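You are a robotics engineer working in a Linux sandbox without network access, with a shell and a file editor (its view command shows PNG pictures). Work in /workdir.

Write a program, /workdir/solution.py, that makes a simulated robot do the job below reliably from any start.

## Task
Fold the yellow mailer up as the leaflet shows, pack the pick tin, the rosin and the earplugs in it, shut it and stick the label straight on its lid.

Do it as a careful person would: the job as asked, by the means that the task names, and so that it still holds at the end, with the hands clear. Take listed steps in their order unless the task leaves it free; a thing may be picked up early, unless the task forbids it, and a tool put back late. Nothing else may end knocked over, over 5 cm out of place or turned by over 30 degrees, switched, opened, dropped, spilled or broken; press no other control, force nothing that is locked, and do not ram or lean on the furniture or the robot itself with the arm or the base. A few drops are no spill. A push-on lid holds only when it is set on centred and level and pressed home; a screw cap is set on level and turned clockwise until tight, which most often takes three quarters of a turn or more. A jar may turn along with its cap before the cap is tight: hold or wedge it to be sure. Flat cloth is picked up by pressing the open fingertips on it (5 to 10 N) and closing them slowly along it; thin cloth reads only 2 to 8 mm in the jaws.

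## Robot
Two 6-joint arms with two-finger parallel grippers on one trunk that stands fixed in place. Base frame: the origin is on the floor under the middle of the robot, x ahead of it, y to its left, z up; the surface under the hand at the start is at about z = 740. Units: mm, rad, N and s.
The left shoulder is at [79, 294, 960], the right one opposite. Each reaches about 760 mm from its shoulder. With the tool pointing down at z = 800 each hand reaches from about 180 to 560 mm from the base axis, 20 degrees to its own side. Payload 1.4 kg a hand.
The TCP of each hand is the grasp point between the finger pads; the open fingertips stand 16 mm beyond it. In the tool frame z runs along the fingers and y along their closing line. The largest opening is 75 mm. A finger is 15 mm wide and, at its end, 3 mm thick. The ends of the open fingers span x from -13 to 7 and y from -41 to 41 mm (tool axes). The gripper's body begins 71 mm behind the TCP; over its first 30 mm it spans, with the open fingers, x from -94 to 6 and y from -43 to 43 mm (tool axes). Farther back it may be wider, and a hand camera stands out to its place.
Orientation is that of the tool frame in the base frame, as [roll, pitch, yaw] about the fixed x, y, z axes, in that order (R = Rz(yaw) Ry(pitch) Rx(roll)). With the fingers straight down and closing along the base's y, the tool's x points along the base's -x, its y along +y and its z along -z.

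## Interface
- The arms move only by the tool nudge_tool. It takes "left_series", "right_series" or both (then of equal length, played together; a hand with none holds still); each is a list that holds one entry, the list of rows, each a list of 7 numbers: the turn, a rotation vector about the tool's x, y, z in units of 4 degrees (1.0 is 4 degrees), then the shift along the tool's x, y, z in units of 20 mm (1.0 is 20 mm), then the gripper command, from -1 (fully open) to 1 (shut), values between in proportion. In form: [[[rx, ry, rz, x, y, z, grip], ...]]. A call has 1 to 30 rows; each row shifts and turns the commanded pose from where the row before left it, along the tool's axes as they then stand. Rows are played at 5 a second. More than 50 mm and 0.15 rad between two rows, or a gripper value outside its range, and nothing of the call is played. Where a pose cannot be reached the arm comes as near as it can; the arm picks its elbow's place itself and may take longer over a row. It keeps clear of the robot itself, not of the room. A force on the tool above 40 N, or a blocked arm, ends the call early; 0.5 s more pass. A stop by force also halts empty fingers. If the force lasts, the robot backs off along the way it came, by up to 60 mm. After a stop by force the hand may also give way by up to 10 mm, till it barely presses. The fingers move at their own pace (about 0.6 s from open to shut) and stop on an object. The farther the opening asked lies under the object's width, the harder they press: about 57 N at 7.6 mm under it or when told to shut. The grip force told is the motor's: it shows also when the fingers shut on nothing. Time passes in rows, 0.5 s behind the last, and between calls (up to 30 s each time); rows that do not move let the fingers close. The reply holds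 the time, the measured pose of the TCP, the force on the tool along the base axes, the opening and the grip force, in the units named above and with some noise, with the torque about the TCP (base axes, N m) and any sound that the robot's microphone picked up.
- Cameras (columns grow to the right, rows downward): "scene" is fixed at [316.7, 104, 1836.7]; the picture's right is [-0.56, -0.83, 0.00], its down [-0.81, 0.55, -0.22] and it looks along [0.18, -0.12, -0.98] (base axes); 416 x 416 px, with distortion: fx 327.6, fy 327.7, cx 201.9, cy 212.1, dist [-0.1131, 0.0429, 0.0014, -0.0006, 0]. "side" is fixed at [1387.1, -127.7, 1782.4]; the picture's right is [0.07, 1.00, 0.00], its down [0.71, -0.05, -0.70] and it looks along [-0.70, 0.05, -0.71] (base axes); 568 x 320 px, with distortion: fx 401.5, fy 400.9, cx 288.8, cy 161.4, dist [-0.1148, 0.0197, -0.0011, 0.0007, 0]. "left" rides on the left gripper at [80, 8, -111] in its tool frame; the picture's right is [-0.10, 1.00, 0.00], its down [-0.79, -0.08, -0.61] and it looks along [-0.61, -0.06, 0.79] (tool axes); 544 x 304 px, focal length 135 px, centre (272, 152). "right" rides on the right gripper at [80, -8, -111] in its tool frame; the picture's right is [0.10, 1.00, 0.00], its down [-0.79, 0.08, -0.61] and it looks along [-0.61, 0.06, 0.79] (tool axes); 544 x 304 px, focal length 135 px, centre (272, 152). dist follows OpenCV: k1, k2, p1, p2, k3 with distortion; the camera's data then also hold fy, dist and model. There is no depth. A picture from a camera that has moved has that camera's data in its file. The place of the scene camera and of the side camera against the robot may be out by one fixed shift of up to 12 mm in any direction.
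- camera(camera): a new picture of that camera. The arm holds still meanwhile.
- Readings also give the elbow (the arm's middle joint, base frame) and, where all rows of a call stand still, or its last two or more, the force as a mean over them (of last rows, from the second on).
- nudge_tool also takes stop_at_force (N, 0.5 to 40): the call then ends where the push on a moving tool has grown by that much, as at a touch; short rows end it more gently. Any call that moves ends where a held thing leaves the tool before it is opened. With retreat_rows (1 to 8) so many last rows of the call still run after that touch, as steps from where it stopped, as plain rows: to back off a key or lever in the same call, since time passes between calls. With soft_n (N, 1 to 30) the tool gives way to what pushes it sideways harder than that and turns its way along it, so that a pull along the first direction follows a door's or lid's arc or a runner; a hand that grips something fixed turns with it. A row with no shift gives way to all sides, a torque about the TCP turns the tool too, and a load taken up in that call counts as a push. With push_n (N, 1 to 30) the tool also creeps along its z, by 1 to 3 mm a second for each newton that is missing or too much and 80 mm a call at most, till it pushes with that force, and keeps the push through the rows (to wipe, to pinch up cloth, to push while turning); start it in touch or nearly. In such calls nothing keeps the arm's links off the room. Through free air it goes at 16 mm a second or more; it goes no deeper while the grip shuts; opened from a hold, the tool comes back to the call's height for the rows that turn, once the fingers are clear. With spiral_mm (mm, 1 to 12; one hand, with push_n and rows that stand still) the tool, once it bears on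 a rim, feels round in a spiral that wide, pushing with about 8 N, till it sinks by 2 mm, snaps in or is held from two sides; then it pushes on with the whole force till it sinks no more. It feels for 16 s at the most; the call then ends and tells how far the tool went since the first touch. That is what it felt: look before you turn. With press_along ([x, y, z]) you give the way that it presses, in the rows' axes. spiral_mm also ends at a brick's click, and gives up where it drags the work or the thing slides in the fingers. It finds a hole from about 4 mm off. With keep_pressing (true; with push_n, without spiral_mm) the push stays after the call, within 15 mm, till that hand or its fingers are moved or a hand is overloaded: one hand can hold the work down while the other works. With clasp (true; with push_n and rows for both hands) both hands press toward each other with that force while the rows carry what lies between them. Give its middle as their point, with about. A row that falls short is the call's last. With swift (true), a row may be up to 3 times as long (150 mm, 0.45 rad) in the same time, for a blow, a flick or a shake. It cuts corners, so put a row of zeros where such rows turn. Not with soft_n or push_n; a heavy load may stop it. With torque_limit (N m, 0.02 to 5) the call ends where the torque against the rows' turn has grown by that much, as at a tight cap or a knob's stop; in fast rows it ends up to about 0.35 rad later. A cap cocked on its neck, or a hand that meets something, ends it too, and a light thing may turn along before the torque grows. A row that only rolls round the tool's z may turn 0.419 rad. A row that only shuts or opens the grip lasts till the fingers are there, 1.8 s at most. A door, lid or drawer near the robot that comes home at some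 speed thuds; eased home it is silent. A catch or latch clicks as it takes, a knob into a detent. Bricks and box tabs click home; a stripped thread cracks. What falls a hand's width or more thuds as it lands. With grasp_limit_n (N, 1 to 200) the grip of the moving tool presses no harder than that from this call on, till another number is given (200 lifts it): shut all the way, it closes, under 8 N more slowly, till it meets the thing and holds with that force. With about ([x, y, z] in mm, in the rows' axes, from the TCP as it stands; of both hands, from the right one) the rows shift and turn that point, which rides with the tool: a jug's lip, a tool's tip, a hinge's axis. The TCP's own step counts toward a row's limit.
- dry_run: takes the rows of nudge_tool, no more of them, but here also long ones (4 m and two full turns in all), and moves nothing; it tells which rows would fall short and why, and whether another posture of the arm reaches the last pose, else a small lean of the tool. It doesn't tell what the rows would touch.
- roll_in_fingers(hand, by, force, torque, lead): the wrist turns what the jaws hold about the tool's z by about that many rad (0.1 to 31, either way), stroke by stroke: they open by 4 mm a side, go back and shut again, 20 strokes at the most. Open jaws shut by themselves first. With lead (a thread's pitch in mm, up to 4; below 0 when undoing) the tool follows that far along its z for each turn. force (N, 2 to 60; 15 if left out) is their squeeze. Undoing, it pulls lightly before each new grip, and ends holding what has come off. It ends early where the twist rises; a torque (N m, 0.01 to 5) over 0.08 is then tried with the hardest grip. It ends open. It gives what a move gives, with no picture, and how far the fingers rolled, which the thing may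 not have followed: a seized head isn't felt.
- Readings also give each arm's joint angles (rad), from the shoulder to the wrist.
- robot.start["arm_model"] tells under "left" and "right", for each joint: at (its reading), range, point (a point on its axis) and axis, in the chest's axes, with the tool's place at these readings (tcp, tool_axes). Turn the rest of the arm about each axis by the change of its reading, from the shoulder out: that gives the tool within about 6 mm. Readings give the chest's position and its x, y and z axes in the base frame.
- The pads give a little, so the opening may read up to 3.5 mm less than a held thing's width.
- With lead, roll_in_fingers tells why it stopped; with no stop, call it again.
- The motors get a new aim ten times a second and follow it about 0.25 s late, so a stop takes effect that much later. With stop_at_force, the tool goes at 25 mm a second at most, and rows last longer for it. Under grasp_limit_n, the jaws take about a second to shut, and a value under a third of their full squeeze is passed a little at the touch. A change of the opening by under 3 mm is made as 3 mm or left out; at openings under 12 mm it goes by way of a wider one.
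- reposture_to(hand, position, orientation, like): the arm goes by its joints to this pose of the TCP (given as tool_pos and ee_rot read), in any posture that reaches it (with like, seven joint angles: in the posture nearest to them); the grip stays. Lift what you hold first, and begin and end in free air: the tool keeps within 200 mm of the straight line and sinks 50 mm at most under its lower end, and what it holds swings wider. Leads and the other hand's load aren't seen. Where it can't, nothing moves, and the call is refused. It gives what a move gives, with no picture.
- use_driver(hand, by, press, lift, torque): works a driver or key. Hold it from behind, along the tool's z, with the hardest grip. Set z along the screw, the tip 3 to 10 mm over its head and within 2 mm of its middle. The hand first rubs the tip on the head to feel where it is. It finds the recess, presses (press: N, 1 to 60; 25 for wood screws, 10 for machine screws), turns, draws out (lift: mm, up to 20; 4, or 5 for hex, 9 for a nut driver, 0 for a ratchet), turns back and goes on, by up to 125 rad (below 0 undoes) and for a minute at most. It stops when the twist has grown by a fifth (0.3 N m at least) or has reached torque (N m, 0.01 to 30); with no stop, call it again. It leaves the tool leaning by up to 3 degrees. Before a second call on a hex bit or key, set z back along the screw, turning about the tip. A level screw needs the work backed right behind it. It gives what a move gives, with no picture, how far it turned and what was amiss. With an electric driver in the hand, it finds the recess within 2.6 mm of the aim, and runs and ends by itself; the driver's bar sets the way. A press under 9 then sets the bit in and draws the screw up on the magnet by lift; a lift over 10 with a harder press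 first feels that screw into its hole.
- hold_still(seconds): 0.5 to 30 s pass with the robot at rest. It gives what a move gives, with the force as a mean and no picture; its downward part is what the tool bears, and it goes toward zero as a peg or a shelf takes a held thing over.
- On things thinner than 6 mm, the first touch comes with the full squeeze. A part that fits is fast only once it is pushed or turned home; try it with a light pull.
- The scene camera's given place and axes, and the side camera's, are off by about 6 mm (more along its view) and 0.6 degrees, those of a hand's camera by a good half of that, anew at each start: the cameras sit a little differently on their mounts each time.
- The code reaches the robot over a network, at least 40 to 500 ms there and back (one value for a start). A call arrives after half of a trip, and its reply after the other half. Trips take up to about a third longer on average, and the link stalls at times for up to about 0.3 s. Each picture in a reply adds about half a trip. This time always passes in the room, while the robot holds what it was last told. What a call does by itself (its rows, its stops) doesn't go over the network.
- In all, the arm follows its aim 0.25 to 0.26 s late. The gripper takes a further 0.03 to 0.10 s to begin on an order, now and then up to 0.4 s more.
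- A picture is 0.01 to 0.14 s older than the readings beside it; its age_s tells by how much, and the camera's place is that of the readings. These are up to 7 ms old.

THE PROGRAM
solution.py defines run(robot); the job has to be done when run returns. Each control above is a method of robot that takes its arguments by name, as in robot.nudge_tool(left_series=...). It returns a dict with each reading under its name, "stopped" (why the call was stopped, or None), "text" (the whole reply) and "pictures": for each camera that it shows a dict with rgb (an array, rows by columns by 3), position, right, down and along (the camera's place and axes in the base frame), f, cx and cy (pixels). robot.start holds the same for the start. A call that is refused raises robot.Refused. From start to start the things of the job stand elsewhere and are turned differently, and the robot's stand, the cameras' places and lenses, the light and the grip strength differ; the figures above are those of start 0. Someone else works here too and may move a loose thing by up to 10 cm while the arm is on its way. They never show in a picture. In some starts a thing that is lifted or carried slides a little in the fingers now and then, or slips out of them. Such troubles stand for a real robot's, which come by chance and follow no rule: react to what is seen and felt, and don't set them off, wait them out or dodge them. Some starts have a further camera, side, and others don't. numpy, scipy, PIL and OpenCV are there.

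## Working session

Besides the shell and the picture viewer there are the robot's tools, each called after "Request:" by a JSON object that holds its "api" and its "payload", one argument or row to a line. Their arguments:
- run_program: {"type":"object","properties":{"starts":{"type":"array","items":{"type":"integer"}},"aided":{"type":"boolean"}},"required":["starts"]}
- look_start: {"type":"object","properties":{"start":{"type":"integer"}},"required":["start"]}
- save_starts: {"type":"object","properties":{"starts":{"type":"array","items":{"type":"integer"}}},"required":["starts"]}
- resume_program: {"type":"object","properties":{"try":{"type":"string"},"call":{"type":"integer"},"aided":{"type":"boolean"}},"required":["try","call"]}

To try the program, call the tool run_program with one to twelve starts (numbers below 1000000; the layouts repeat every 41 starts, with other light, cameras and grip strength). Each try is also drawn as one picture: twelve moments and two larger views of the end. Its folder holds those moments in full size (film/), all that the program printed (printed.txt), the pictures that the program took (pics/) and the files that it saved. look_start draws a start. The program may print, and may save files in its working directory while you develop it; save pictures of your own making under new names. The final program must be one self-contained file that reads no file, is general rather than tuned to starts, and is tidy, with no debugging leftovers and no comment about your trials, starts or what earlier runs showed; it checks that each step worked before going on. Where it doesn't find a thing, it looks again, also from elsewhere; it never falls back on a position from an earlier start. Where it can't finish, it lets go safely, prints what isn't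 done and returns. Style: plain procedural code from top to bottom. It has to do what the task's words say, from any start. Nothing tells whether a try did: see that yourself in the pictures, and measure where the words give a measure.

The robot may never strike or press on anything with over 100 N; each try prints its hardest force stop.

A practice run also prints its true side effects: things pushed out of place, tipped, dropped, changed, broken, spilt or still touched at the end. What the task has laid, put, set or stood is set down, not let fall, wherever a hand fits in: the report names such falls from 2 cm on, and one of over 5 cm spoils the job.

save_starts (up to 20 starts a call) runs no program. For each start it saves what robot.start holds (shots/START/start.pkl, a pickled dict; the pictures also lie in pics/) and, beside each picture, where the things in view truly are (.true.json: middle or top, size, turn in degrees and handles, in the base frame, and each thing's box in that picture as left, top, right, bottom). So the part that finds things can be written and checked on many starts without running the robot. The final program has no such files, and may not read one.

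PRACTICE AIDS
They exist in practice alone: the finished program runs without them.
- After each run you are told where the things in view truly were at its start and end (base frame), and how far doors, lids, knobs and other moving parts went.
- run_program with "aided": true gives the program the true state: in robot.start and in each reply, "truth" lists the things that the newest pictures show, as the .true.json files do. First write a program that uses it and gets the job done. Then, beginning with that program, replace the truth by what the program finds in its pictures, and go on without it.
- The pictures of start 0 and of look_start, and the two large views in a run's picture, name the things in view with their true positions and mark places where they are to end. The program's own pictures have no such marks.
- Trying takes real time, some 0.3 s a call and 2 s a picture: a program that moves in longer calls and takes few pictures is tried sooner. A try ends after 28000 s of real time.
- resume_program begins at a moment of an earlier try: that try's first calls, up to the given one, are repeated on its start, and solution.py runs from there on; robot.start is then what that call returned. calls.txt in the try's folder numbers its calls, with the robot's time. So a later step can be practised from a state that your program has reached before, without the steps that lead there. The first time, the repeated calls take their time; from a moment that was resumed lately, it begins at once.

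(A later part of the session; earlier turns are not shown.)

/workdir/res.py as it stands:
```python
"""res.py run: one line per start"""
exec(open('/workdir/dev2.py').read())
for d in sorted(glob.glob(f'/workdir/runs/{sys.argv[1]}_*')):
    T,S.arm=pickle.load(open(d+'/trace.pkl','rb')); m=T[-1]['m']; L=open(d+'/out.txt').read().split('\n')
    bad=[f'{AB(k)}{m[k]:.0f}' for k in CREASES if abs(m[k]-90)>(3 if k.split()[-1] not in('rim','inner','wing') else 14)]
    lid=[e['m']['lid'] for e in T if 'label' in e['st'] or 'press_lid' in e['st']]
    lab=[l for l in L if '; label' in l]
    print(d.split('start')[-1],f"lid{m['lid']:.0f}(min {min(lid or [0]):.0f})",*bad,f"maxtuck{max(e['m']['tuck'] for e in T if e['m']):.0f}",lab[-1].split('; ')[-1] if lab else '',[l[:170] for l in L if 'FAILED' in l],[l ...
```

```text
truly, parts that move: yellow mailer front wall turns from 90 (shut) to 0 (open) degrees: 0 at the start, 0 to 141.5 on the way, 89.3 at the end; yellow mailer right front ear turns from 90 (shut) to 0 (open) degrees: -0 at the start, -23.5 to 151.4 on the way, 89.5 at the end; yellow mailer left front ear turns from 90 (shut) to 0 (open) degrees: -0 at the start, -1.2 to 144.1 on the way, 89.5 at the end; yellow mailer right outer wall turns from 90 (shut) to 0 (open) degrees: -0 at the start, -0 to 90.4 on the way, 89.6 at the end; yellow mailer left outer wall turns from 90 (shut) to 0 (open) degrees: -0 at the start, -0.1 to 90.9 on the way, 89.7 at the end; yellow mailer right wall top turns from 90 (shut) to 0 (open) degrees: 0 at the start, -2.7 to 89.2 on the way, 88.1 at the end; yellow mailer back wall turns from 90 (shut) to 0 (open) degrees: -0 at the start, -0 to 142.4 on the way, 91 at the end; yellow mailer left wall top turns from 90 (shut) to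 0 (open) degrees: 0 at the start, -2.7 to 80.2 on the way, 78.7 at the end

start 51: the program crashed; ended at 122 s after 54 calls; force stops 0; side effects: none; picture: runs/095_start51/film.png
truly, at the start (base frame, mm): yellow mailer middle [307.0, -142.0, 741.0], turned -112.0 degrees; pick tin middle [220.0, 281.0, 748.0], turned -74.0 degrees; yellow mailer inside top [311.0, -143.0, 743.0], turned -112.0 degrees; rosin middle [422.0, 276.0, 748.0], turned -66.0 degrees; earplugs middle [327.0, 264.0, 748.0], turned -73.0 degrees; label middle [334.0, -427.0, 815.0], turned -56.0 degrees; yellow mailer left inner wall middle [391.0, 62.0, 741.0], turned to 0.0 degrees (shut 90.0, open 0.0); yellow mailer left wall top middle [376.0, 25.0, 741.0], turned to 0.0 degrees (shut 90.0, open 0.0); yellow mailer left front ear middle [268.0, 11.0, 741.0], turned to -0.0 degrees (shut 90.0, open 0.0); yellow mailer left outer wall middle [361.0, -12.0, 741.0], turned to -0.0 degrees (shut 90.0, open 0.0); yellow mailer front wall middle [219.0, -105.0, 741.0], turned to 0.0 degrees (shut 90.0, open 0.0); yellow mailer back wall middle [396.0, -178.0, 741.0], turned to -0.0 degrees (shut 90.0, open 0.0); yellow mailer right outer wall middle [253.0, -272.0, 741.0], turned to -0.0 degrees (shut 90.0, open 0.0); yellow mailer right front ear middle [171.0, -222.0, 741.0], turned to -0.0 degrees (shut 90.0, open 0.0); yellow mailer right back ear middle [346.0, -295.0, 741.0], turned to 0.0 degrees (shut 90.0, open 0.0); yellow mailer right wall top middle [238.0, -309.0, 741.0], turned to 0.0 degrees (shut 90.0, open 0.0)
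truly, at the end (base frame, mm): yellow mailer middle [307.0, -142.0, 741.0], turned -112.0 degrees; pick tin middle [220.0, 281.0, 748.0], turned -74.0 degrees; yellow mailer inside top [311.0, -143.0, 743.0], turned -112.0 degrees; rosin middle [422.0, 276.0, 748.0], turned -66.0 degrees; earplugs middle [327.0, 264.0, 748.0], turned -73.0 degrees; label middle [334.0, -427.0, 815.0], turned -56.0 degrees; yellow mailer right outer wall middle [253.0, -272.0, 741.0], turned to -0.0 degrees (shut 90.0, open 0.0); yellow mailer right front ear middle [171.0, -222.0, 741.0], turned to -0.0 degrees (shut 90.0, open 0.0); yellow mailer front wall middle [219.0, -105.0, 741.0], turned to 0.0 degrees (shut 90.0, open 0.0); yellow mailer right wall top middle [238.0, -309.0, 741.0], turned to 0.0 degrees (shut 90.0, open 0.0); yellow mailer right back ear middle [346.0, -295.0, 741.0], turned to 0.0 degrees (shut 90.0, open 0.0); yellow mailer back wall middle [396.0, -178.0, 741.0], turned to -0.0 degrees (shut 90.0, open 0.0); yellow mailer right inner wall middle [223.0, -346.0, 741.0], turned to 0.0 degrees (shut 90.0, open 0.0); yellow mailer right lid wing middle [437.0, -325.0, 741.0], turned to 0.0 degrees (shut 90.0, open 0.0); yellow mailer left outer wall middle [361.0, -12.0, 741.0], turned to -0.0 degrees (shut 90.0, open 0.0); label feeder middle [366.0, -406.0, 777.0], turned -56.0 degrees
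truly, parts that move: yellow mailer left inner wall turns from 90 (shut) to 0 (open) degrees: 0 at the start, 0 to 0 on the way, 0 at the end; yellow mailer left wall top turns from 90 (shut) to 0 (open) degrees: 0 at the start, 0 to 0 on the way, 0 at the end; yellow mailer left front ear turns from 90 (shut) to 0 (open) degrees: -0 at the start, -0 to -0 on the way, -0 at the end; yellow mailer left outer wall turns from 90 (shut) to 0 (open) degrees: -0 at the start, -0 to -0 on the way, -0 at the end; yellow mailer front wall turns from 90 (shut) to 0 (open) degrees: 0 at the start, 0 to 0 on the way, 0 at the end; yellow mailer back wall turns from 90 (shut) to 0 (open) degrees: -0 at the start, -0 to -0 on the way, -0 at the end; yellow mailer right outer wall turns from 90 (shut) to 0 (open) degrees: -0 at the start, -0 to -0 on the way, -0 at the end; yellow mailer right front ear turns from 90 (shut) to 0 (open) degrees: -0 at the start, -0 to -0 on the way, -0 at the end
Traceback (most recent call last):
  File "<string>", line 105, in run
  File "/workdir/src/90_run.py", line 6, in prepare
    survey()
    ~~~~~~^^
  File "<string>", line 57, in survey
  File "/workdir/src/30_survey.py", line 45, in survey
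    views.append(look(hand, way))
                 ~~~~^^^^^^^^^^^
  File "/workdir/src/30_survey.py", line 20, in look
    (travel if hasattr(S, 'mailer') else swing)(hand, way, jaws=jaws, rest=1)
    ~~~~~~~~~~~~~~~~~~~~~~~~~~~~~~~~~~~~~~~~~~~^^^^^^^^^^^^^^^^^^^^^^^^^^^^^^
  File "/workdir/src/10_motion.py", line 330, in swing
    play({hand: plan_swing(hand, ways)}, rest)
    ~~~~^^^^^^^^^^^^^^^^^^^^^^^^^^^^^^^^^^^^^^
  File "/workdir/src/10_motion.py", line 294, in play
    raise trouble
<run_path>.OutOfReach: a pose was out of reach

During handling of the above exception, another exception occurred:

Traceback (most recent call last):
  File "<string>", line 107, in run
  File "/workdir/src/90_run.py", line 69, in put_back
    withdraw()
    ~~~~~~~~^^
  File "/workdir/src/40_fold.py", line 76, in withdraw
    if room(hand, S.arm[hand].goal)[0] < margin:
       ~~~~^^^^^^^^^^^^^^^^^^^^^^^^
  File "/workdir/src/25_paths.py", line 63, in room
    card_distance(centres, S.mailer, skip), centres[..., 2] - TABLE + 100 * ('table' in skip)]
                           ^^^^^^^^
AttributeError: 'types.SimpleNamespace' object has no attribute 'mailer'

start 52: the program ran to its end; ended at 1805 s after 794 calls; force stops 0; side effects: none; picture: runs/095_start52/film.png
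truly, at the start (base frame, mm): yellow mailer middle [324.0, -109.0, 741.0], turned -107.0 degrees; pick tin middle [279.0, 236.0, 748.0], turned -55.0 degrees; yellow mailer inside top [327.0, -110.0, 743.0], turned -107.0 degrees; rosin middle [473.0, 308.0, 748.0], turned 14.0 degrees; earplugs middle [389.0, 202.0, 748.0], turned -101.0 degrees; label middle [360.0, -515.0, 815.0], turned -63.0 degrees; yellow mailer left inner wall middle [389.0, 102.0, 741.0], turned to 0.0 degrees (shut 90.0, open 0.0); yellow mailer right outer wall middle [282.0, -243.0, 741.0], turned to -0.0 degrees (shut 90.0, open 0.0); yellow mailer left front ear middle [271.0, 40.0, 741.0], turned to -0.0 degrees (shut 90.0, open 0.0); yellow mailer left wall top middle [377.0, 64.0, 741.0], turned to 0.0 degrees (shut 90.0, open 0.0); yellow mailer front wall middle [232.0, -80.0, 741.0], turned to 0.0 degrees (shut 90.0, open 0.0); yellow mailer back wall middle [415.0, -137.0, 741.0], turned to -0.0 degrees (shut 90.0, open 0.0); yellow mailer right front ear middle [196.0, -201.0, 741.0], turned to -0.0 degrees (shut 90.0, open 0.0); yellow mailer left outer wall middle [365.0, 25.0, 741.0], turned to -0.0 degrees (shut 90.0, open 0.0); yellow mailer right back ear middle [377.0, -258.0, 741.0], turned to 0.0 degrees (shut 90.0, open 0.0); yellow mailer right wall top middle [270.0, -281.0, 741.0], turned to 0.0 degrees (shut 90.0, open 0.0)
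truly, at the end (base frame, mm): yellow mailer middle [372.0, -21.0, 741.0], turned -66.0 degrees; pick tin middle [390.0, -46.0, 751.0], turned 23.0 degrees; yellow mailer inside top [376.0, -20.0, 743.0], turned -66.0 degrees; rosin middle [365.0, 15.0, 751.0], turned 24.0 degrees; earplugs middle [386.0, -39.0, 768.0], turned -158.0 degrees; label middle [381.0, -45.0, 815.0], turned -66.0 degrees; yellow mailer left wall top middle [331.0, 70.0, 816.0], turned to 82.5 degrees (shut 90.0, open 0.0); yellow mailer right wall top middle [413.0, -113.0, 815.0], turned to 93.7 degrees (shut 90.0, open 0.0); yellow mailer right front ear middle [383.0, -126.0, 777.0], turned to 89.5 degrees (shut 90.0, open 0.0); yellow mailer left back ear middle [360.0, 83.0, 777.0], turned to 89.5 degrees (shut 90.0, open 0.0); yellow mailer right outer wall middle [415.0, -116.0, 779.0], turned to 89.7 degrees (shut 90.0, open 0.0); yellow mailer left outer wall middle [330.0, 73.0, 779.0], turned to 89.7 degrees (shut 90.0, open 0.0); yellow mailer left lid wing middle [336.0, 64.0, 786.0], turned to 89.2 degrees (shut 90.0, open 0.0); yellow mailer right lid wing middle [411.0, -103.0, 786.0], turned to 92.6 degrees (shut 90.0, open 0.0); yellow mailer left inner wall middle [333.0, 67.0, 780.0], turned to 96.9 degrees (shut 90.0, open 0.0); yellow mailer right inner wall middle [412.0, -109.0, 779.0], turned to 85.8 degrees (shut 90.0, open 0.0)
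truly, parts that move: yellow mailer left inner wall turns from 90 (shut) to 0 (open) degrees: 0 at the start, 0 to 128.6 on the way, 96.9 at the end; yellow mailer right outer wall turns from 90 (shut) to 0 (open) degrees: -0 at the start, -2.8 to 90.4 on the way, 89.7 at the end; yellow mailer left front ear turns from 90 (shut) to 0 (open) degrees: -0 at the start, -1.2 to 149.4 on the way, 89.5 at the end; yellow mailer left wall top turns from 90 (shut) to 0 (open) degrees: 0 at the start, -2.7 to 84.2 on the way, 82.5 at the end; yellow mailer front wall turns from 90 (shut) to 0 (open) degrees: 0 at the start, 0 to 143.2 on the way, 89.4 at the end; yellow mailer back wall turns from 90 (shut) to 0 (open) degrees: -0 at the start, -0 to 141.9 on the way, 90.9 at the end; yellow mailer right front ear turns from 90 (shut) to 0 (open) degrees: -0 at the start, -24.9 to 148.3 on the way, 89.5 at the end; yellow mailer left outer wall turns from 90 (shut) to 0 (open) degrees: -0 at the start, -0 to 90.6 on the way, 89.7 at the end

start 53: the program ran to its end; ended at 1570 s after 739 calls; force stops 0; side effects: none; picture: runs/095_start53/film.png
truly, at the start (base frame, mm): yellow mailer middle [334.0, 1.0, 741.0], turned -89.0 degrees; pick tin middle [260.0, 361.0, 748.0], turned -108.0 degrees; yellow mailer inside top [338.0, 1.0, 743.0], turned -89.0 degrees; rosin middle [469.0, 374.0, 748.0], turned -80.0 degrees; earplugs middle [374.0, 350.0, 748.0], turned -97.0 degrees; label middle [342.0, -362.0, 815.0], turned -102.0 degrees; yellow mailer front wall middle [238.0, -1.0, 741.0], turned to 0.0 degrees (shut 90.0, open 0.0); yellow mailer right front ear middle [241.0, -128.0, 741.0], turned to -0.0 degrees (shut 90.0, open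 0.0); yellow mailer right outer wall middle [336.0, -140.0, 741.0], turned to -0.0 degrees (shut 90.0, open 0.0); yellow mailer right wall top middle [337.0, -180.0, 741.0], turned to 0.0 degrees (shut 90.0, open 0.0); yellow mailer left inner wall middle [330.0, 221.0, 741.0], turned to 0.0 degrees (shut 90.0, open 0.0); yellow mailer back wall middle [430.0, 2.0, 741.0], turned to -0.0 degrees (shut 90.0, open 0.0); yellow mailer left wall top middle [330.0, 181.0, 741.0], turned to 0.0 degrees (shut 90.0, open 0.0); yellow mailer left front ear middle [237.0, 125.0, 741.0], turned to -0.0 degrees (shut 90.0, open 0.0); yellow mailer right back ear middle [431.0, -124.0, 741.0], turned to 0.0 degrees (shut 90.0, open 0.0); yellow mailer right inner wall middle [338.0, -220.0, 741.0], turned to 0.0 degrees (shut 90.0, open 0.0)
truly, at the end (base frame, mm): yellow mailer middle [370.0, -28.0, 741.0], turned -64.0 degrees; pick tin middle [383.0, -54.0, 751.0], turned -156.0 degrees; yellow mailer inside top [374.0, -26.0, 743.0], turned -64.0 degrees; rosin middle [363.0, 11.0, 751.0], turned -156.0 degrees; earplugs middle [383.0, -44.0, 768.0], turned -156.0 degrees; label middle [379.0, -45.0, 815.0], turned -65.0 degrees; yellow mailer right wall top middle [414.0, -118.0, 815.0], turned to 93.0 degrees (shut 90.0, open 0.0); yellow mailer left wall top middle [327.0, 63.0, 816.0], turned to 83.5 degrees (shut 90.0, open 0.0); yellow mailer right front ear middle [384.0, -132.0, 777.0], turned to 89.5 degrees (shut 90.0, open 0.0); yellow mailer left back ear middle [356.0, 76.0, 777.0], turned to 89.5 degrees (shut 90.0, open 0.0); yellow mailer right outer wall middle [415.0, -121.0, 779.0], turned to 89.6 degrees (shut 90.0, open 0.0); yellow mailer right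 lid wing middle [412.0, -110.0, 786.0], turned to 89.2 degrees (shut 90.0, open 0.0); yellow mailer right inner wall middle [412.0, -115.0, 779.0], turned to 86.5 degrees (shut 90.0, open 0.0); label feeder middle [379.0, -370.0, 777.0], turned -102.0 degrees; yellow mailer left outer wall middle [326.0, 66.0, 779.0], turned to 89.7 degrees (shut 90.0, open 0.0); yellow mailer left lid wing middle [332.0, 56.0, 786.0], turned to 89.2 degrees (shut 90.0, open 0.0)
truly, parts that move: yellow mailer front wall turns from 90 (shut) to 0 (open) degrees: 0 at the start, 0 to 142.7 on the way, 89.3 at the end; yellow mailer right front ear turns from 90 (shut) to 0 (open) degrees: -0 at the start, -23.9 to 148.8 on the way, 89.5 at the end; yellow mailer right outer wall turns from 90 (shut) to 0 (open) degrees: -0 at the start, -0 to 90.4 on the way, 89.6 at the end; yellow mailer right wall top turns from 90 (shut) to 0 (open) degrees: 0 at the start, -2.8 to 93.5 on the way, 93 at the end; yellow mailer left inner wall turns from 90 (shut) to 0 (open) degrees: 0 at the start, 0 to 130.4 on the way, 95.9 at the end; yellow mailer back wall turns from 90 (shut) to 0 (open) degrees: -0 at the start, -0.1 to 142.2 on the way, 91 at the end; yellow mailer left wall top turns from 90 (shut) to 0 (open) degrees: 0 at the start, -2.7 to 83.8 on the way, 83.5 at the end; yellow mailer left front ear turns from 90 (shut) to 0 (open) degrees: -0 at the start, -1.2 to 146.5 on the way, 89.5 at the end

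start 55: the program ran to its end; ended at 1436 s after 797 calls; force stops 0; side effects: none; picture: runs/095_start55/film.png
truly, at the start (base frame, mm): yellow mailer middle [416.0, -164.0, 741.0], turned -111.0 degrees; pick tin middle [300.0, 264.0, 748.0], turned -82.0 degrees; yellow mailer inside top [420.0, -166.0, 743.0], turned -111.0 degrees; rosin middle [525.0, 276.0, 748.0], turned -165.0 degrees; earplugs middle [428.0, 204.0, 748.0], turned -85.0 degrees; label middle [398.0, -473.0, 815.0], turned -92.0 degrees; yellow mailer left front ear middle [373.0, -12.0, 741.0], turned to -0.0 degrees (shut 90.0, open 0.0); label feeder middle [436.0, -475.0, 777.0], turned -92.0 degrees; yellow mailer right inner wall middle [338.0, -370.0, 741.0], turned to 0.0 degrees (shut 90.0, open 0.0); yellow mailer left inner wall middle [495.0, 42.0, 741.0], turned to 0.0 degrees (shut 90.0, open 0.0); yellow mailer right wall top middle [352.0, -333.0, 741.0], turned to 0.0 degrees (shut 90.0, open 0.0); yellow mailer left wall top middle [481.0, 5.0, 741.0], turned to 0.0 degrees (shut 90.0, open 0.0); yellow mailer left outer wall middle [466.0, -33.0, 741.0], turned to -0.0 degrees (shut 90.0, open 0.0); yellow mailer right outer wall middle [367.0, -295.0, 741.0], turned to -0.0 degrees (shut 90.0, open 0.0); yellow mailer right front ear middle [283.0, -249.0, 741.0], turned to -0.0 degrees (shut 90.0, open 0.0); yellow mailer front wall middle [327.0, -130.0, 741.0], turned to 0.0 degrees (shut 90.0, open 0.0)
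truly, at the end (base frame, mm): yellow mailer middle [380.0, -32.0, 741.0], turned -71.0 degrees; pick tin middle [397.0, -57.0, 751.0], turned 17.0 degrees; yellow mailer inside top [384.0, -31.0, 743.0], turned -71.0 degrees; rosin middle [375.0, 3.0, 751.0], turned -162.0 degrees; earplugs middle [403.0, -47.0, 768.0], turned 17.0 degrees; label middle [388.0, -56.0, 815.0], turned -72.0 degrees; yellow mailer right wall top middle [413.0, -127.0, 815.0], turned to 93.6 degrees (shut 90.0, open 0.0); yellow mailer left wall top middle [348.0, 63.0, 816.0], turned to 87.5 degrees (shut 90.0, open 0.0); yellow mailer right front ear middle [382.0, -137.0, 777.0], turned to 89.5 degrees (shut 90.0, open 0.0); yellow mailer left back ear middle [378.0, 73.0, 777.0], turned to 89.5 degrees (shut 90.0, open 0.0); yellow mailer right outer wall middle [414.0, -130.0, 779.0], turned to 89.7 degrees (shut 90.0, open 0.0); yellow mailer right lid wing middle [412.0, -118.0, 786.0], turned to 89.9 degrees (shut 90.0, open 0.0); yellow mailer right inner wall middle [411.0, -123.0, 779.0], turned to 85.8 degrees (shut 90.0, open 0.0); yellow mailer left outer wall middle [347.0, 66.0, 779.0], turned to 89.6 degrees (shut 90.0, open 0.0); yellow mailer left lid wing middle [352.0, 56.0, 786.0], turned to 89.2 degrees (shut 90.0, open 0.0); yellow mailer left inner wall middle [349.0, 59.0, 779.0], turned to 91.9 degrees (shut 90.0, open 0.0)
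truly, parts that move: yellow mailer left front ear turns from 90 (shut) to 0 (open) degrees: -0 at the start, -1.2 to 144.4 on the way, 89.5 at the end; yellow mailer right inner wall turns from 90 (shut) to 0 (open) degrees: 0 at the start, -0.1 to 139.7 on the way, 85.8 at the end; yellow mailer left inner wall turns from 90 (shut) to 0 (open) degrees: 0 at the start, 0 to 130.2 on the way, 91.9 at the end; yellow mailer right wall top turns from 90 (shut) to 0 (open) degrees: 0 at the start, -2.7 to 94.1 on the way, 93.6 at the end; yellow mailer left wall top turns from 90 (shut) to 0 (open) degrees: 0 at the start, -2.7 to 88.8 on the way, 87.5 at the end; yellow mailer left outer wall turns from 90 (shut) to 0 (open) degrees: -0 at the start, -0 to 92 on the way, 89.6 at the end; yellow mailer right outer wall turns from 90 (shut) to 0 (open) degrees: -0 at the start, -1.5 to 90.4 on the way, 89.7 at the end; yellow mailer right front ear turns from 90 (shut) to 0 (open) degrees: -0 at the start, -23.1 to 149 on the way, 89.5 at the end
packing the earplugs: the fingers do not hold the earplugs

start 58: the program ran to its end; ended at 1508 s after 799 calls; force stops 0; side effects: none; picture: runs/095_start58/film.png
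truly, at the start (base frame, mm): yellow mailer middle [404.0, 3.0, 741.0], turned -137.0 degrees; pick tin middle [322.0, 296.0, 748.0], turned -94.0 degrees; yellow mailer inside top [406.0, 0.0, 743.0], turned -137.0 degrees; rosin middle [532.0, 328.0, 748.0], turned 37.0 degrees; earplugs middle [414.0, 283.0, 748.0], turned -89.0 degrees; label middle [381.0, -405.0, 815.0], turned -88.0 degrees; label feeder middle [419.0, -404.0, 777.0], turned -88.0 degrees; yellow mailer left front ear middle [431.0, 159.0, 741.0], turned to -0.0 degrees (shut 90.0, open 0.0); yellow mailer front wall middle [338.0, 73.0, 741.0], turned to 0.0 degrees (shut 90.0, open 0.0); yellow mailer left outer wall middle [506.0, 99.0, 741.0], turned to -0.0 degrees (shut 90.0, open 0.0); yellow mailer left wall top middle [536.0, 127.0, 741.0], turned to 0.0 degrees (shut 90.0, open 0.0); yellow mailer right lid wing middle [446.0, -218.0, 741.0], turned to 0.0 degrees (shut 90.0, open 0.0); yellow mailer right front ear middle [247.0, -14.0, 741.0], turned to -0.0 degrees (shut 90.0, open 0.0); yellow mailer left inner wall middle [565.0, 154.0, 741.0], turned to 0.0 degrees (shut 90.0, open 0.0); yellow mailer right inner wall middle [243.0, -148.0, 741.0], turned to 0.0 degrees (shut 90.0, open 0.0); yellow mailer right back ear middle [376.0, -152.0, 741.0], turned to 0.0 degrees (shut 90.0, open 0.0)
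truly, at the end (base frame, mm): yellow mailer middle [384.0, -27.0, 741.0], turned -69.0 degrees; pick tin middle [400.0, -48.0, 751.0], turned 20.0 degrees; rosin middle [381.0, 12.0, 751.0], turned 20.0 degrees; earplugs middle [406.0, -37.0, 768.0], turned 20.0 degrees; label middle [394.0, -44.0, 815.0], turned -69.0 degrees; yellow mailer left wall top middle [348.0, 66.0, 816.0], turned to 86.7 degrees (shut 90.0, open 0.0); yellow mailer right wall top middle [421.0, -120.0, 816.0], turned to 81.6 degrees (shut 90.0, open 0.0); yellow mailer right front ear middle [390.0, -132.0, 777.0], turned to 89.5 degrees (shut 90.0, open 0.0); yellow mailer left back ear middle [377.0, 78.0, 777.0], turned to 89.5 degrees (shut 90.0, open 0.0); yellow mailer left outer wall middle [346.0, 69.0, 779.0], turned to 89.6 degrees (shut 90.0, open 0.0); yellow mailer left lid wing middle [352.0, 60.0, 786.0], turned to 89.2 degrees (shut 90.0, open 0.0); yellow mailer right outer wall middle [422.0, -124.0, 779.0], turned to 89.7 degrees (shut 90.0, open 0.0); yellow mailer left inner wall middle [349.0, 63.0, 779.0], turned to 92.8 degrees (shut 90.0, open 0.0); yellow mailer right lid wing middle [419.0, -112.0, 786.0], turned to 90.8 degrees (shut 90.0, open 0.0); yellow mailer right inner wall middle [419.0, -117.0, 780.0], turned to 97.8 degrees (shut 90.0, open 0.0); yellow mailer left front ear middle [317.0, 54.0, 777.0], turned to 89.5 degrees (shut 90.0, open 0.0)
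truly, parts that move: yellow mailer left front ear turns from 90 (shut) to 0 (open) degrees: -0 at the start, -1.2 to 143.1 on the way, 89.5 at the end; yellow mailer front wall turns from 90 (shut) to 0 (open) degrees: 0 at the start, 0 to 141.6 on the way, 89.4 at the end; yellow mailer left outer wall turns from 90 (shut) to 0 (open) degrees: -0 at the start, -0 to 91.1 on the way, 89.6 at the end; yellow mailer left wall top turns from 90 (shut) to 0 (open) degrees: 0 at the start, -2.7 to 87.9 on the way, 86.7 at the end; yellow mailer right lid wing turns from 90 (shut) to 0 (open) degrees: 0 at the start, 0 to 152.6 on the way, 90.8 at the end; yellow mailer right front ear turns from 90 (shut) to 0 (open) degrees: -0 at the start, -23.7 to 148.1 on the way, 89.5 at the end; yellow mailer left inner wall turns from 90 (shut) to 0 (open) degrees: 0 at the start, 0 to 131.1 on the way, 92.8 at the end; yellow mailer right inner wall turns from 90 (shut) to 0 (open) degrees: 0 at the start, -0.1 to 139.2 on the way, 97.8 at the end

start 76: the program crashed; ended at 120 s after 52 calls; force stops 0; side effects: none; picture: runs/095_start76/film.png
truly, at the start (base frame, mm): yellow mailer middle [311.0, -190.0, 741.0], turned -66.0 degrees; pick tin middle [197.0, 212.0, 748.0], turned -103.0 degrees; yellow mailer inside top [314.0, -188.0, 743.0], turned -66.0 degrees; rosin middle [437.0, 150.0, 748.0], turned 160.0 degrees; earplugs middle [334.0, 168.0, 748.0], turned -64.0 degrees; label middle [287.0, -540.0, 815.0], turned -64.0 degrees; yellow mailer left inner wall middle [220.0, 12.0, 741.0], turned to 0.0 degrees (shut 90.0, open 0.0); yellow mailer front wall middle [223.0, -229.0, 741.0], turned to 0.0 degrees (shut 90.0, open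 0.0); yellow mailer left wall top middle [236.0, -25.0, 741.0], turned to 0.0 degrees (shut 90.0, open 0.0); yellow mailer left outer wall middle [253.0, -61.0, 741.0], turned to -0.0 degrees (shut 90.0, open 0.0); yellow mailer left back ear middle [345.0, -35.0, 741.0], turned to 0.0 degrees (shut 90.0, open 0.0); yellow mailer back wall middle [398.0, -150.0, 741.0], turned to -0.0 degrees (shut 90.0, open 0.0); yellow mailer left front ear middle [172.0, -113.0, 741.0], turned to -0.0 degrees (shut 90.0, open 0.0); yellow mailer right front ear middle [276.0, -344.0, 741.0], turned to -0.0 degrees (shut 90.0, open 0.0); yellow mailer right outer wall middle [368.0, -318.0, 741.0], turned to -0.0 degrees (shut 90.0, open 0.0); yellow mailer left lid wing middle [435.0, -2.0, 741.0], turned to 0.0 degrees (shut 90.0, open 0.0)
truly, at the end (base frame, mm): yellow mailer middle [311.0, -190.0, 741.0], turned -66.0 degrees; pick tin middle [197.0, 212.0, 748.0], turned -103.0 degrees; yellow mailer inside top [314.0, -188.0, 743.0], turned -66.0 degrees; rosin middle [437.0, 150.0, 748.0], turned 160.0 degrees; earplugs middle [334.0, 168.0, 748.0], turned -64.0 degrees; label middle [287.0, -540.0, 815.0], turned -64.0 degrees; yellow mailer front wall middle [223.0, -229.0, 741.0], turned to 0.0 degrees (shut 90.0, open 0.0); yellow mailer right front ear middle [276.0, -344.0, 741.0], turned to -0.0 degrees (shut 90.0, open 0.0); yellow mailer right outer wall middle [368.0, -318.0, 741.0], turned to -0.0 degrees (shut 90.0, open 0.0); yellow mailer back wall middle [398.0, -150.0, 741.0], turned to -0.0 degrees (shut 90.0, open 0.0); yellow mailer left front ear middle [172.0, -113.0, 741.0], turned to -0.0 degrees (shut 90.0, open 0.0); yellow mailer left outer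 wall middle [253.0, -61.0, 741.0], turned to -0.0 degrees (shut 90.0, open 0.0); yellow mailer right wall top middle [385.0, -354.0, 741.0], turned to 0.0 degrees (shut 90.0, open 0.0); yellow mailer right back ear middle [449.0, -266.0, 741.0], turned to 0.0 degrees (shut 90.0, open 0.0); yellow mailer left back ear middle [345.0, -35.0, 741.0], turned to 0.0 degrees (shut 90.0, open 0.0); yellow mailer left wall top middle [236.0, -25.0, 741.0], turned to 0.0 degrees (shut 90.0, open 0.0)
truly, parts that move: yellow mailer left inner wall turns from 90 (shut) to 0 (open) degrees: 0 at the start, 0 to 0 on the way, 0 at the end; yellow mailer front wall turns from 90 (shut) to 0 (open) degrees: 0 at the start, 0 to 0 on the way, 0 at the end; yellow mailer left wall top turns from 90 (shut) to 0 (open) degrees: 0 at the start, 0 to 0 on the way, 0 at the end; yellow mailer left outer wall turns from 90 (shut) to 0 (open) degrees: -0 at the start, -0 to -0 on the way, -0 at the end; yellow mailer left back ear turns from 90 (shut) to 0 (open) degrees: 0 at the start, 0 to 0 on the way, 0 at the end; yellow mailer back wall turns from 90 (shut) to 0 (open) degrees: -0 at the start, -0 to -0 on the way, -0 at the end; yellow mailer left front ear turns from 90 (shut) to 0 (open) degrees: -0 at the start, -0 to -0 on the way, -0 at the end; yellow mailer right front ear turns from 90 (shut) to 0 (open) degrees: -0 at the start, -0 to -0 on the way, -0 at the end
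Traceback (most recent call last):
  File "<string>", line 105, in run
  File "/workdir/src/90_run.py", line 6, in prepare
    survey()
    ~~~~~~^^
  File "<string>", line 57, in survey
  File "/workdir/src/30_survey.py", line 45, in survey
    views.append(look(hand, way))
                 ~~~~^^^^^^^^^^^
  File "/workdir/src/30_survey.py", line 20, in look
    (travel if hasattr(S, 'mailer') else swing)(hand, way, jaws=jaws, rest=1)
    ~~~~~~~~~~~~~~~~~~~~~~~~~~~~~~~~~~~~~~~~~~~^^^^^^^^^^^^^^^^^^^^^^^^^^^^^^
  File "/workdir/src/10_motion.py", line 330, in swing
    play({hand: plan_swing(hand, ways)}, rest)
    ~~~~^^^^^^^^^^^^^^^^^^^^^^^^^^^^^^^^^^^^^^
  File "/workdir/src/10_motion.py", line 294, in play
    raise trouble
<run_path>.OutOfReach: a pose was out of reach

During handling of the above exception, another exception occurred:

Traceback (most recent call last):
  File "<string>", line 107, in run
  File "/workdir/src/90_run.py", line 69, in put_back
    withdraw()
    ~~~~~~~~^^
  File "/workdir/src/40_fold.py", line 76, in withdraw
    if room(hand, S.arm[hand].goal)[0] < margin:
       ~~~~^^^^^^^^^^^^^^^^^^^^^^^^
  File "/workdir/src/25_paths.py", line 63, in room
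    card_distance(centres, S.mailer, skip), centres[..., 2] - TABLE + 100 * ('table' in skip)]
                           ^^^^^^^^
AttributeError: 'types.SimpleNamespace' object has no attribute 'mailer'

start 68: the program ran to its end; ended at 1525 s after 820 calls; force stops 0; side effects: none; picture: runs/095_start68/film.png
truly, at the start (base frame, mm): yellow mailer middle [366.0, 29.0, 741.0], turned -123.0 degrees; pick tin middle [256.0, 348.0, 748.0], turned -77.0 degrees; yellow mailer inside top [369.0, 27.0, 743.0], turned -123.0 degrees; rosin middle [508.0, 395.0, 748.0], turned 146.0 degrees; earplugs middle [356.0, 322.0, 748.0], turned -69.0 degrees; label middle [378.0, -368.0, 815.0], turned -75.0 degrees; yellow mailer left front ear middle [356.0, 187.0, 741.0], turned to -0.0 degrees (shut 90.0, open 0.0); yellow mailer right outer wall middle [289.0, -88.0, 741.0], turned to -0.0 degrees (shut 90.0, open 0.0); yellow mailer right front ear middle [218.0, -24.0, 741.0], turned to -0.0 degrees (shut 90.0, open 0.0); yellow mailer right wall top middle [267.0, -122.0, 741.0], turned to 0.0 degrees (shut 90.0, open 0.0); yellow mailer front wall middle [286.0, 82.0, 741.0], turned to 0.0 degrees (shut 90.0, open 0.0); yellow mailer left outer wall middle [443.0, 147.0, 741.0], turned to -0.0 degrees (shut 90.0, open 0.0); yellow mailer left wall top middle [465.0, 181.0, 741.0], turned to 0.0 degrees (shut 90.0, open 0.0); yellow mailer right inner wall middle [245.0, -155.0, 741.0], turned to 0.0 degrees (shut 90.0, open 0.0); yellow mailer right back ear middle [376.0, -128.0, 741.0], turned to 0.0 degrees (shut 90.0, open 0.0); yellow mailer left inner wall middle [487.0, 214.0, 741.0], turned to 0.0 degrees (shut 90.0, open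 0.0)
truly, at the end (base frame, mm): yellow mailer middle [386.0, -11.0, 741.0], turned -67.0 degrees; pick tin middle [406.0, -34.0, 751.0], turned 23.0 degrees; yellow mailer inside top [390.0, -9.0, 743.0], turned -67.0 degrees; rosin middle [380.0, 25.0, 751.0], turned -158.0 degrees; earplugs middle [405.0, -26.0, 768.0], turned 22.0 degrees; label middle [399.0, -35.0, 815.0], turned -66.0 degrees; yellow mailer left wall top middle [346.0, 81.0, 816.0], turned to 80.7 degrees (shut 90.0, open 0.0); yellow mailer right wall top middle [426.0, -103.0, 816.0], turned to 82.7 degrees (shut 90.0, open 0.0); yellow mailer right front ear middle [396.0, -116.0, 777.0], turned to 89.5 degrees (shut 90.0, open 0.0); yellow mailer left back ear middle [375.0, 94.0, 777.0], turned to 89.5 degrees (shut 90.0, open 0.0); yellow mailer left outer wall middle [345.0, 84.0, 779.0], turned to 89.7 degrees (shut 90.0, open 0.0); yellow mailer right outer wall middle [427.0, -106.0, 779.0], turned to 89.7 degrees (shut 90.0, open 0.0); yellow mailer left lid wing middle [351.0, 74.0, 786.0], turned to 91.0 degrees (shut 90.0, open 0.0); yellow mailer left inner wall middle [348.0, 77.0, 780.0], turned to 98.7 degrees (shut 90.0, open 0.0); yellow mailer right lid wing middle [424.0, -94.0, 786.0], turned to 90.8 degrees (shut 90.0, open 0.0); yellow mailer right inner wall middle [424.0, -99.0, 780.0], turned to 96.7 degrees (shut 90.0, open 0.0)
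truly, parts that move: yellow mailer left front ear turns from 90 (shut) to 0 (open) degrees: -0 at the start, -1.2 to 146.8 on the way, 89.5 at the end; yellow mailer right outer wall turns from 90 (shut) to 0 (open) degrees: -0 at the start, -3.9 to 90.4 on the way, 89.7 at the end; yellow mailer right front ear turns from 90 (shut) to 0 (open) degrees: -0 at the start, -21.9 to 143.9 on the way, 89.5 at the end; yellow mailer right wall top turns from 90 (shut) to 0 (open) degrees: 0 at the start, -2.7 to 82.8 on the way, 82.7 at the end; yellow mailer front wall turns from 90 (shut) to 0 (open) degrees: 0 at the start, 0 to 138.9 on the way, 89.4 at the end; yellow mailer left outer wall turns from 90 (shut) to 0 (open) degrees: -0 at the start, -0.1 to 91.9 on the way, 89.7 at the end; yellow mailer left wall top turns from 90 (shut) to 0 (open) degrees: 0 at the start, -2.6 to 83 on the way, 80.7 at the end; yellow mailer right inner wall turns from 90 (shut) to 0 (open) degrees: 0 at the start, -0.3 to 138.8 on the way, 96.7 at the end

start 85: the program ran to its end; ended at 1491 s after 837 calls; force stops 0; side effects: none; picture: runs/095_start85/film.png
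truly, at the start (base frame, mm): yellow mailer middle [464.0, -165.0, 741.0], turned -112.0 degrees; pick tin middle [383.0, 191.0, 748.0], turned -86.0 degrees; yellow mailer inside top [468.0, -167.0, 743.0], turned -112.0 degrees; rosin middle [593.0, 224.0, 748.0], turned 21.0 degrees; earplugs middle [485.0, 150.0, 748.0], turned -80.0 degrees; label middle [455.0, -516.0, 815.0], turned -103.0 degrees; yellow mailer right front ear middle [329.0, -247.0, 741.0], turned to -0.0 degrees (shut 90.0, open 0.0); yellow mailer front wall middle [375.0, -129.0, 741.0], turned to 0.0 degrees (shut 90.0, open 0.0); yellow mailer right outer wall middle [412.0, -296.0, 741.0], turned to -0.0 degrees (shut 90.0, open 0.0); yellow mailer right wall top middle [397.0, -333.0, 741.0], turned to 0.0 degrees (shut 90.0, open 0.0); yellow mailer right inner wall middle [382.0, -370.0, 741.0], turned to 0.0 degrees (shut 90.0, open 0.0); yellow mailer right back ear middle [505.0, -318.0, 741.0], turned to 0.0 degrees (shut 90.0, open 0.0); yellow mailer left front ear middle [423.0, -13.0, 741.0], turned to -0.0 degrees (shut 90.0, open 0.0); yellow mailer back wall middle [553.0, -201.0, 741.0], turned to -0.0 degrees (shut 90.0, open 0.0); yellow mailer left outer wall middle [517.0, -35.0, 741.0], turned to -0.0 degrees (shut 90.0, open 0.0); yellow mailer left wall top middle [532.0, 3.0, 741.0], turned to 0.0 degrees (shut 90.0, open 0.0)
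truly, at the end (base frame, mm): yellow mailer middle [378.0, -32.0, 741.0], turned -67.0 degrees; pick tin middle [395.0, -54.0, 751.0], turned 23.0 degrees; yellow mailer inside top [382.0, -30.0, 743.0], turned -67.0 degrees; earplugs middle [397.0, -44.0, 768.0], turned 23.0 degrees; label middle [387.0, -53.0, 815.0], turned -67.0 degrees; yellow mailer right wall top middle [417.0, -124.0, 816.0], turned to 80.6 degrees (shut 90.0, open 0.0); yellow mailer left wall top middle [339.0, 60.0, 816.0], turned to 86.2 degrees (shut 90.0, open 0.0); yellow mailer right front ear middle [387.0, -137.0, 777.0], turned to 89.5 degrees (shut 90.0, open 0.0); yellow mailer left back ear middle [368.0, 73.0, 777.0], turned to 89.5 degrees (shut 90.0, open 0.0); yellow mailer left outer wall middle [337.0, 63.0, 779.0], turned to 89.6 degrees (shut 90.0, open 0.0); yellow mailer right outer wall middle [418.0, -127.0, 779.0], turned to 89.7 degrees (shut 90.0, open 0.0); yellow mailer left lid wing middle [343.0, 53.0, 786.0], turned to 89.8 degrees (shut 90.0, open 0.0); yellow mailer right lid wing middle [416.0, -116.0, 786.0], turned to 90.2 degrees (shut 90.0, open 0.0); yellow mailer right inner wall middle [416.0, -121.0, 780.0], turned to 98.8 degrees (shut 90.0, open 0.0); yellow mailer left inner wall middle [340.0, 57.0, 780.0], turned to 93.2 degrees (shut 90.0, open 0.0); yellow mailer left front ear middle [308.0, 47.0, 777.0], turned to 89.5 degrees (shut 90.0, open 0.0)
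truly, parts that move: yellow mailer right front ear turns from 90 (shut) to 0 (open) degrees: -0 at the start, -23.8 to 144 on the way, 89.5 at the end; yellow mailer front wall turns from 90 (shut) to 0 (open) degrees: 0 at the start, 0 to 140.9 on the way, 89.4 at the end; yellow mailer right outer wall turns from 90 (shut) to 0 (open) degrees: -0 at the start, -0 to 90.4 on the way, 89.7 at the end; yellow mailer right wall top turns from 90 (shut) to 0 (open) degrees: 0 at the start, -2.7 to 80.8 on the way, 80.6 at the end; yellow mailer right inner wall turns from 90 (shut) to 0 (open) degrees: 0 at the start, -0.1 to 139.1 on the way, 98.8 at the end; yellow mailer right back ear turns from 90 (shut) to 0 (open) degrees: 0 at the start, -1.1 to 141.5 on the way, 89.5 at the end; yellow mailer left front ear turns from 90 (shut) to 0 (open) degrees: -0 at the start, -1.2 to 145.4 on the way, 89.5 at the end; yellow mailer back wall turns from 90 (shut) to 0 (open) degrees: -0 at the start, -0 to 142.1 on the way, 90.9 at the end

start 97: the program ran to its end; ended at 1515 s after 779 calls; force stops 0; side effects: none; picture: runs/095_start97/film.png
truly, at the start (base frame, mm): yellow mailer middle [368.0, 55.0, 741.0], turned -128.0 degrees; pick tin middle [287.0, 335.0, 748.0], turned -101.0 degrees; yellow mailer inside top [372.0, 52.0, 743.0], turned -128.0 degrees; rosin middle [507.0, 436.0, 748.0], turned -21.0 degrees; earplugs middle [379.0, 386.0, 748.0], turned -89.0 degrees; label middle [384.0, -346.0, 815.0], turned -105.0 degrees; label feeder middle [420.0, -356.0, 777.0], turned -105.0 degrees; yellow mailer left front ear middle [372.0, 212.0, 741.0], turned to -0.0 degrees (shut 90.0, open 0.0); yellow mailer front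 wall middle [293.0, 114.0, 741.0], turned to 0.0 degrees (shut 90.0, open 0.0); yellow mailer left outer wall middle [455.0, 165.0, 741.0], turned to -0.0 degrees (shut 90.0, open 0.0); yellow mailer left wall top middle [480.0, 197.0, 741.0], turned to 0.0 degrees (shut 90.0, open 0.0); yellow mailer right lid wing middle [444.0, -157.0, 741.0], turned to 0.0 degrees (shut 90.0, open 0.0); yellow mailer left inner wall middle [504.0, 228.0, 741.0], turned to 0.0 degrees (shut 90.0, open 0.0); yellow mailer right inner wall middle [233.0, -119.0, 741.0], turned to 0.0 degrees (shut 90.0, open 0.0); yellow mailer right back ear middle [365.0, -103.0, 741.0], turned to 0.0 degrees (shut 90.0, open 0.0); yellow mailer right wall top middle [257.0, -88.0, 741.0], turned to 0.0 degrees (shut 90.0, open 0.0)
truly, at the end (base frame, mm): yellow mailer middle [385.0, -27.0, 741.0], turned -68.0 degrees; pick tin middle [398.0, -48.0, 751.0], turned -159.0 degrees; rosin middle [383.0, 15.0, 751.0], turned 22.0 degrees; earplugs middle [409.0, -34.0, 768.0], turned 21.0 degrees; label middle [397.0, -44.0, 815.0], turned -68.0 degrees; yellow mailer right wall top middle [422.0, -119.0, 816.0], turned to 81.9 degrees (shut 90.0, open 0.0); yellow mailer left wall top middle [347.0, 66.0, 816.0], turned to 86.2 degrees (shut 90.0, open 0.0); yellow mailer right front ear middle [392.0, -132.0, 777.0], turned to 89.5 degrees (shut 90.0, open 0.0); yellow mailer left back ear middle [376.0, 78.0, 777.0], turned to 89.5 degrees (shut 90.0, open 0.0); label feeder middle [420.0, -356.0, 777.0], turned -105.0 degrees; yellow mailer right outer wall middle [424.0, -122.0, 779.0], turned to 89.7 degrees (shut 90.0, open 0.0); yellow mailer right lid wing middle [421.0, -111.0, 786.0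], turned to 91.0 degrees (shut 90.0, open 0.0); yellow mailer left outer wall middle [346.0, 69.0, 779.0], turned to 89.6 degrees (shut 90.0, open 0.0); yellow mailer right inner wall middle [421.0, -116.0, 780.0], turned to 97.5 degrees (shut 90.0, open 0.0); yellow mailer left lid wing middle [351.0, 60.0, 786.0], turned to 89.2 degrees (shut 90.0, open 0.0); yellow mailer left inner wall middle [348.0, 63.0, 780.0], turned to 93.3 degrees (shut 90.0, open 0.0)
truly, parts that move: yellow mailer left front ear turns from 90 (shut) to 0 (open) degrees: -0 at the start, -1.2 to 143.8 on the way, 89.5 at the end; yellow mailer front wall turns from 90 (shut) to 0 (open) degrees: 0 at the start, 0 to 140.3 on the way, 89.4 at the end; yellow mailer left outer wall turns from 90 (shut) to 0 (open) degrees: -0 at the start, -0.1 to 90.8 on the way, 89.6 at the end; yellow mailer left wall top turns from 90 (shut) to 0 (open) degrees: 0 at the start, -2.6 to 88.9 on the way, 86.2 at the end; yellow mailer right lid wing turns from 90 (shut) to 0 (open) degrees: 0 at the start, 0 to 153 on the way, 91 at the end; yellow mailer left inner wall turns from 90 (shut) to 0 (open) degrees: 0 at the start, 0 to 132.3 on the way, 93.3 at the end; yellow mailer right inner wall turns from 90 (shut) to 0 (open) degrees: 0 at the start, 0 to 139 on the way, 97.5 at the end; yellow mailer right back ear turns from 90 (shut) to 0 (open) degrees: 0 at the start, -1.1 to 148.3 on the way, 89.5 at the end
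```

```bash
cd /workdir
python res.py 095 2>&1 | cut -c1-150; for s in 51 76; do cut -c1-330 runs/095_start$s/out.txt; done; grep -E "^  !|MSG" runs/095_start46/out.txt | grep -v "click'\]" | cut -c1-200; tail -12 runs/095_start46/out.txt | cut -c1-170
```

```text
43 lid91(min -0) maxtuck132 label [-3.0, -22.0, 75.0] yaw 0.0 tilt 2 [] []
46 lid92(min -0) LR73 LI106 maxtuck115 label [-5.0, -20.0, 75.0] yaw 0.0 tilt 2 [] ['sticking the label on: the label is still on its feeder']
48 lid91(min -0) maxtuck132 label [0.0, -22.0, 75.0] yaw -1.0 tilt 2 [] []
Traceback (most recent call last):
  File "/workdir/res.py", line 5, in <module>
    bad=[f'{AB(k)}{m[k]:.0f}' for k in CREASES if abs(m[k]-90)>(3 if k.split()[-1] not in('rim','inner','wing') else 14)]
                                                      ~^^^
TypeError: 'NoneType' object is not subscriptable
  ! 53 survey:45>look:20  ['left hand out of reach, approached as far as the arm can: row 15 (row 15: the arm would meet the other arm; short by 6.0 mm and 0.035 rad)']
FAILED OutOfReach('a pose was out of reach') prepare:6>survey:57>survey:45>look:20>swing:330>play:294
end call 54 t 122 real 106 cpu 3
  ! 51 survey:45>look:20  ['left hand out of reach, approached as far as the arm can: row 14 (row 14: the arm would meet the other arm; short by 12.0 mm and 0.07 rad)']
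FAILED OutOfReach('a pose was out of reach') prepare:6>survey:57>survey:45>look:20>swing:330>play:294
end call 52 t 120 real 106 cpu 3
  ! 449 attempt:82>fold_side:437>latch:415 stopped in row 3 (right hand): the force on the tool passed its limit at 40 N (the reading []
  MSG sticking the label on: the label is still on its feeder
== 712 t1441 r1920 sticking the label on
   T (382,-33,26.6) front89 back91 lid91 tuck88 LFE90 LBE90 LW95 LO90 LR73 LI106 RFE90 RBE90 RW90 RO90 RR80 RI99  | 0.7 x+3 y+6 tuck+8 LFE-7 LR+17 LI-16 RFE-6 RR+10 RI-9
   saw label [370.0, -478.0] yaw 13 err [-3.6, -5.2] -0.0
  MSG sticking the label on: the label is still on its feeder
   T (382,-33,26.6) front89 back91 lid91 tuck88 LFE90 LBE90 LW95 LO90 LR73 LI106 RFE90 RBE90 RW90 RO90 RR80 RI99  | 0.8 y+3 tuck+8 LFE-7 LR+17 LI-16 RFE-6 RR+10 RI-9
== 753 t1506 r1984 sticking the label on
   saw label [378.0, -472.0] yaw 19 err [-3.8, -4.4] 0.0
   T (382,-33,26.6) front89 back91 lid91 tuck88 LFE90 LBE90 LW95 LO90 LR73 LI106 RFE90 RBE90 RW90 RO90 RR80 RI99  | 0.8 tuck+8 LFE-7 LR+17 LI-16 RFE-6 RR+10 RI-9
== 783 t1571 r2083 rubbing the label down
   T (382,-33,26.6) front89 back91 lid92 tuck88 LFE90 LBE90 LW95 LO90 LR73 LI106 RFE90 RBE90 RW90 RO90 RR80 RI99  | 0.7 x+3 tuck+8 LFE-7 LR+17 LI-16 RFE-6 RR+10 RI-9
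   rosin [8.0, 36.0, 11.0] yaw -2.0 tilt 0; earplugs [12.0, -27.0, 28.0] yaw -3.0 tilt 0; pick tin [6.0, -32.0, 11.0] yaw -3.0 tilt 0; label [-5.0, -20.0, 75.0] yaw 0.0 t
end call 803 t 1598 real 2113 cpu 54
```

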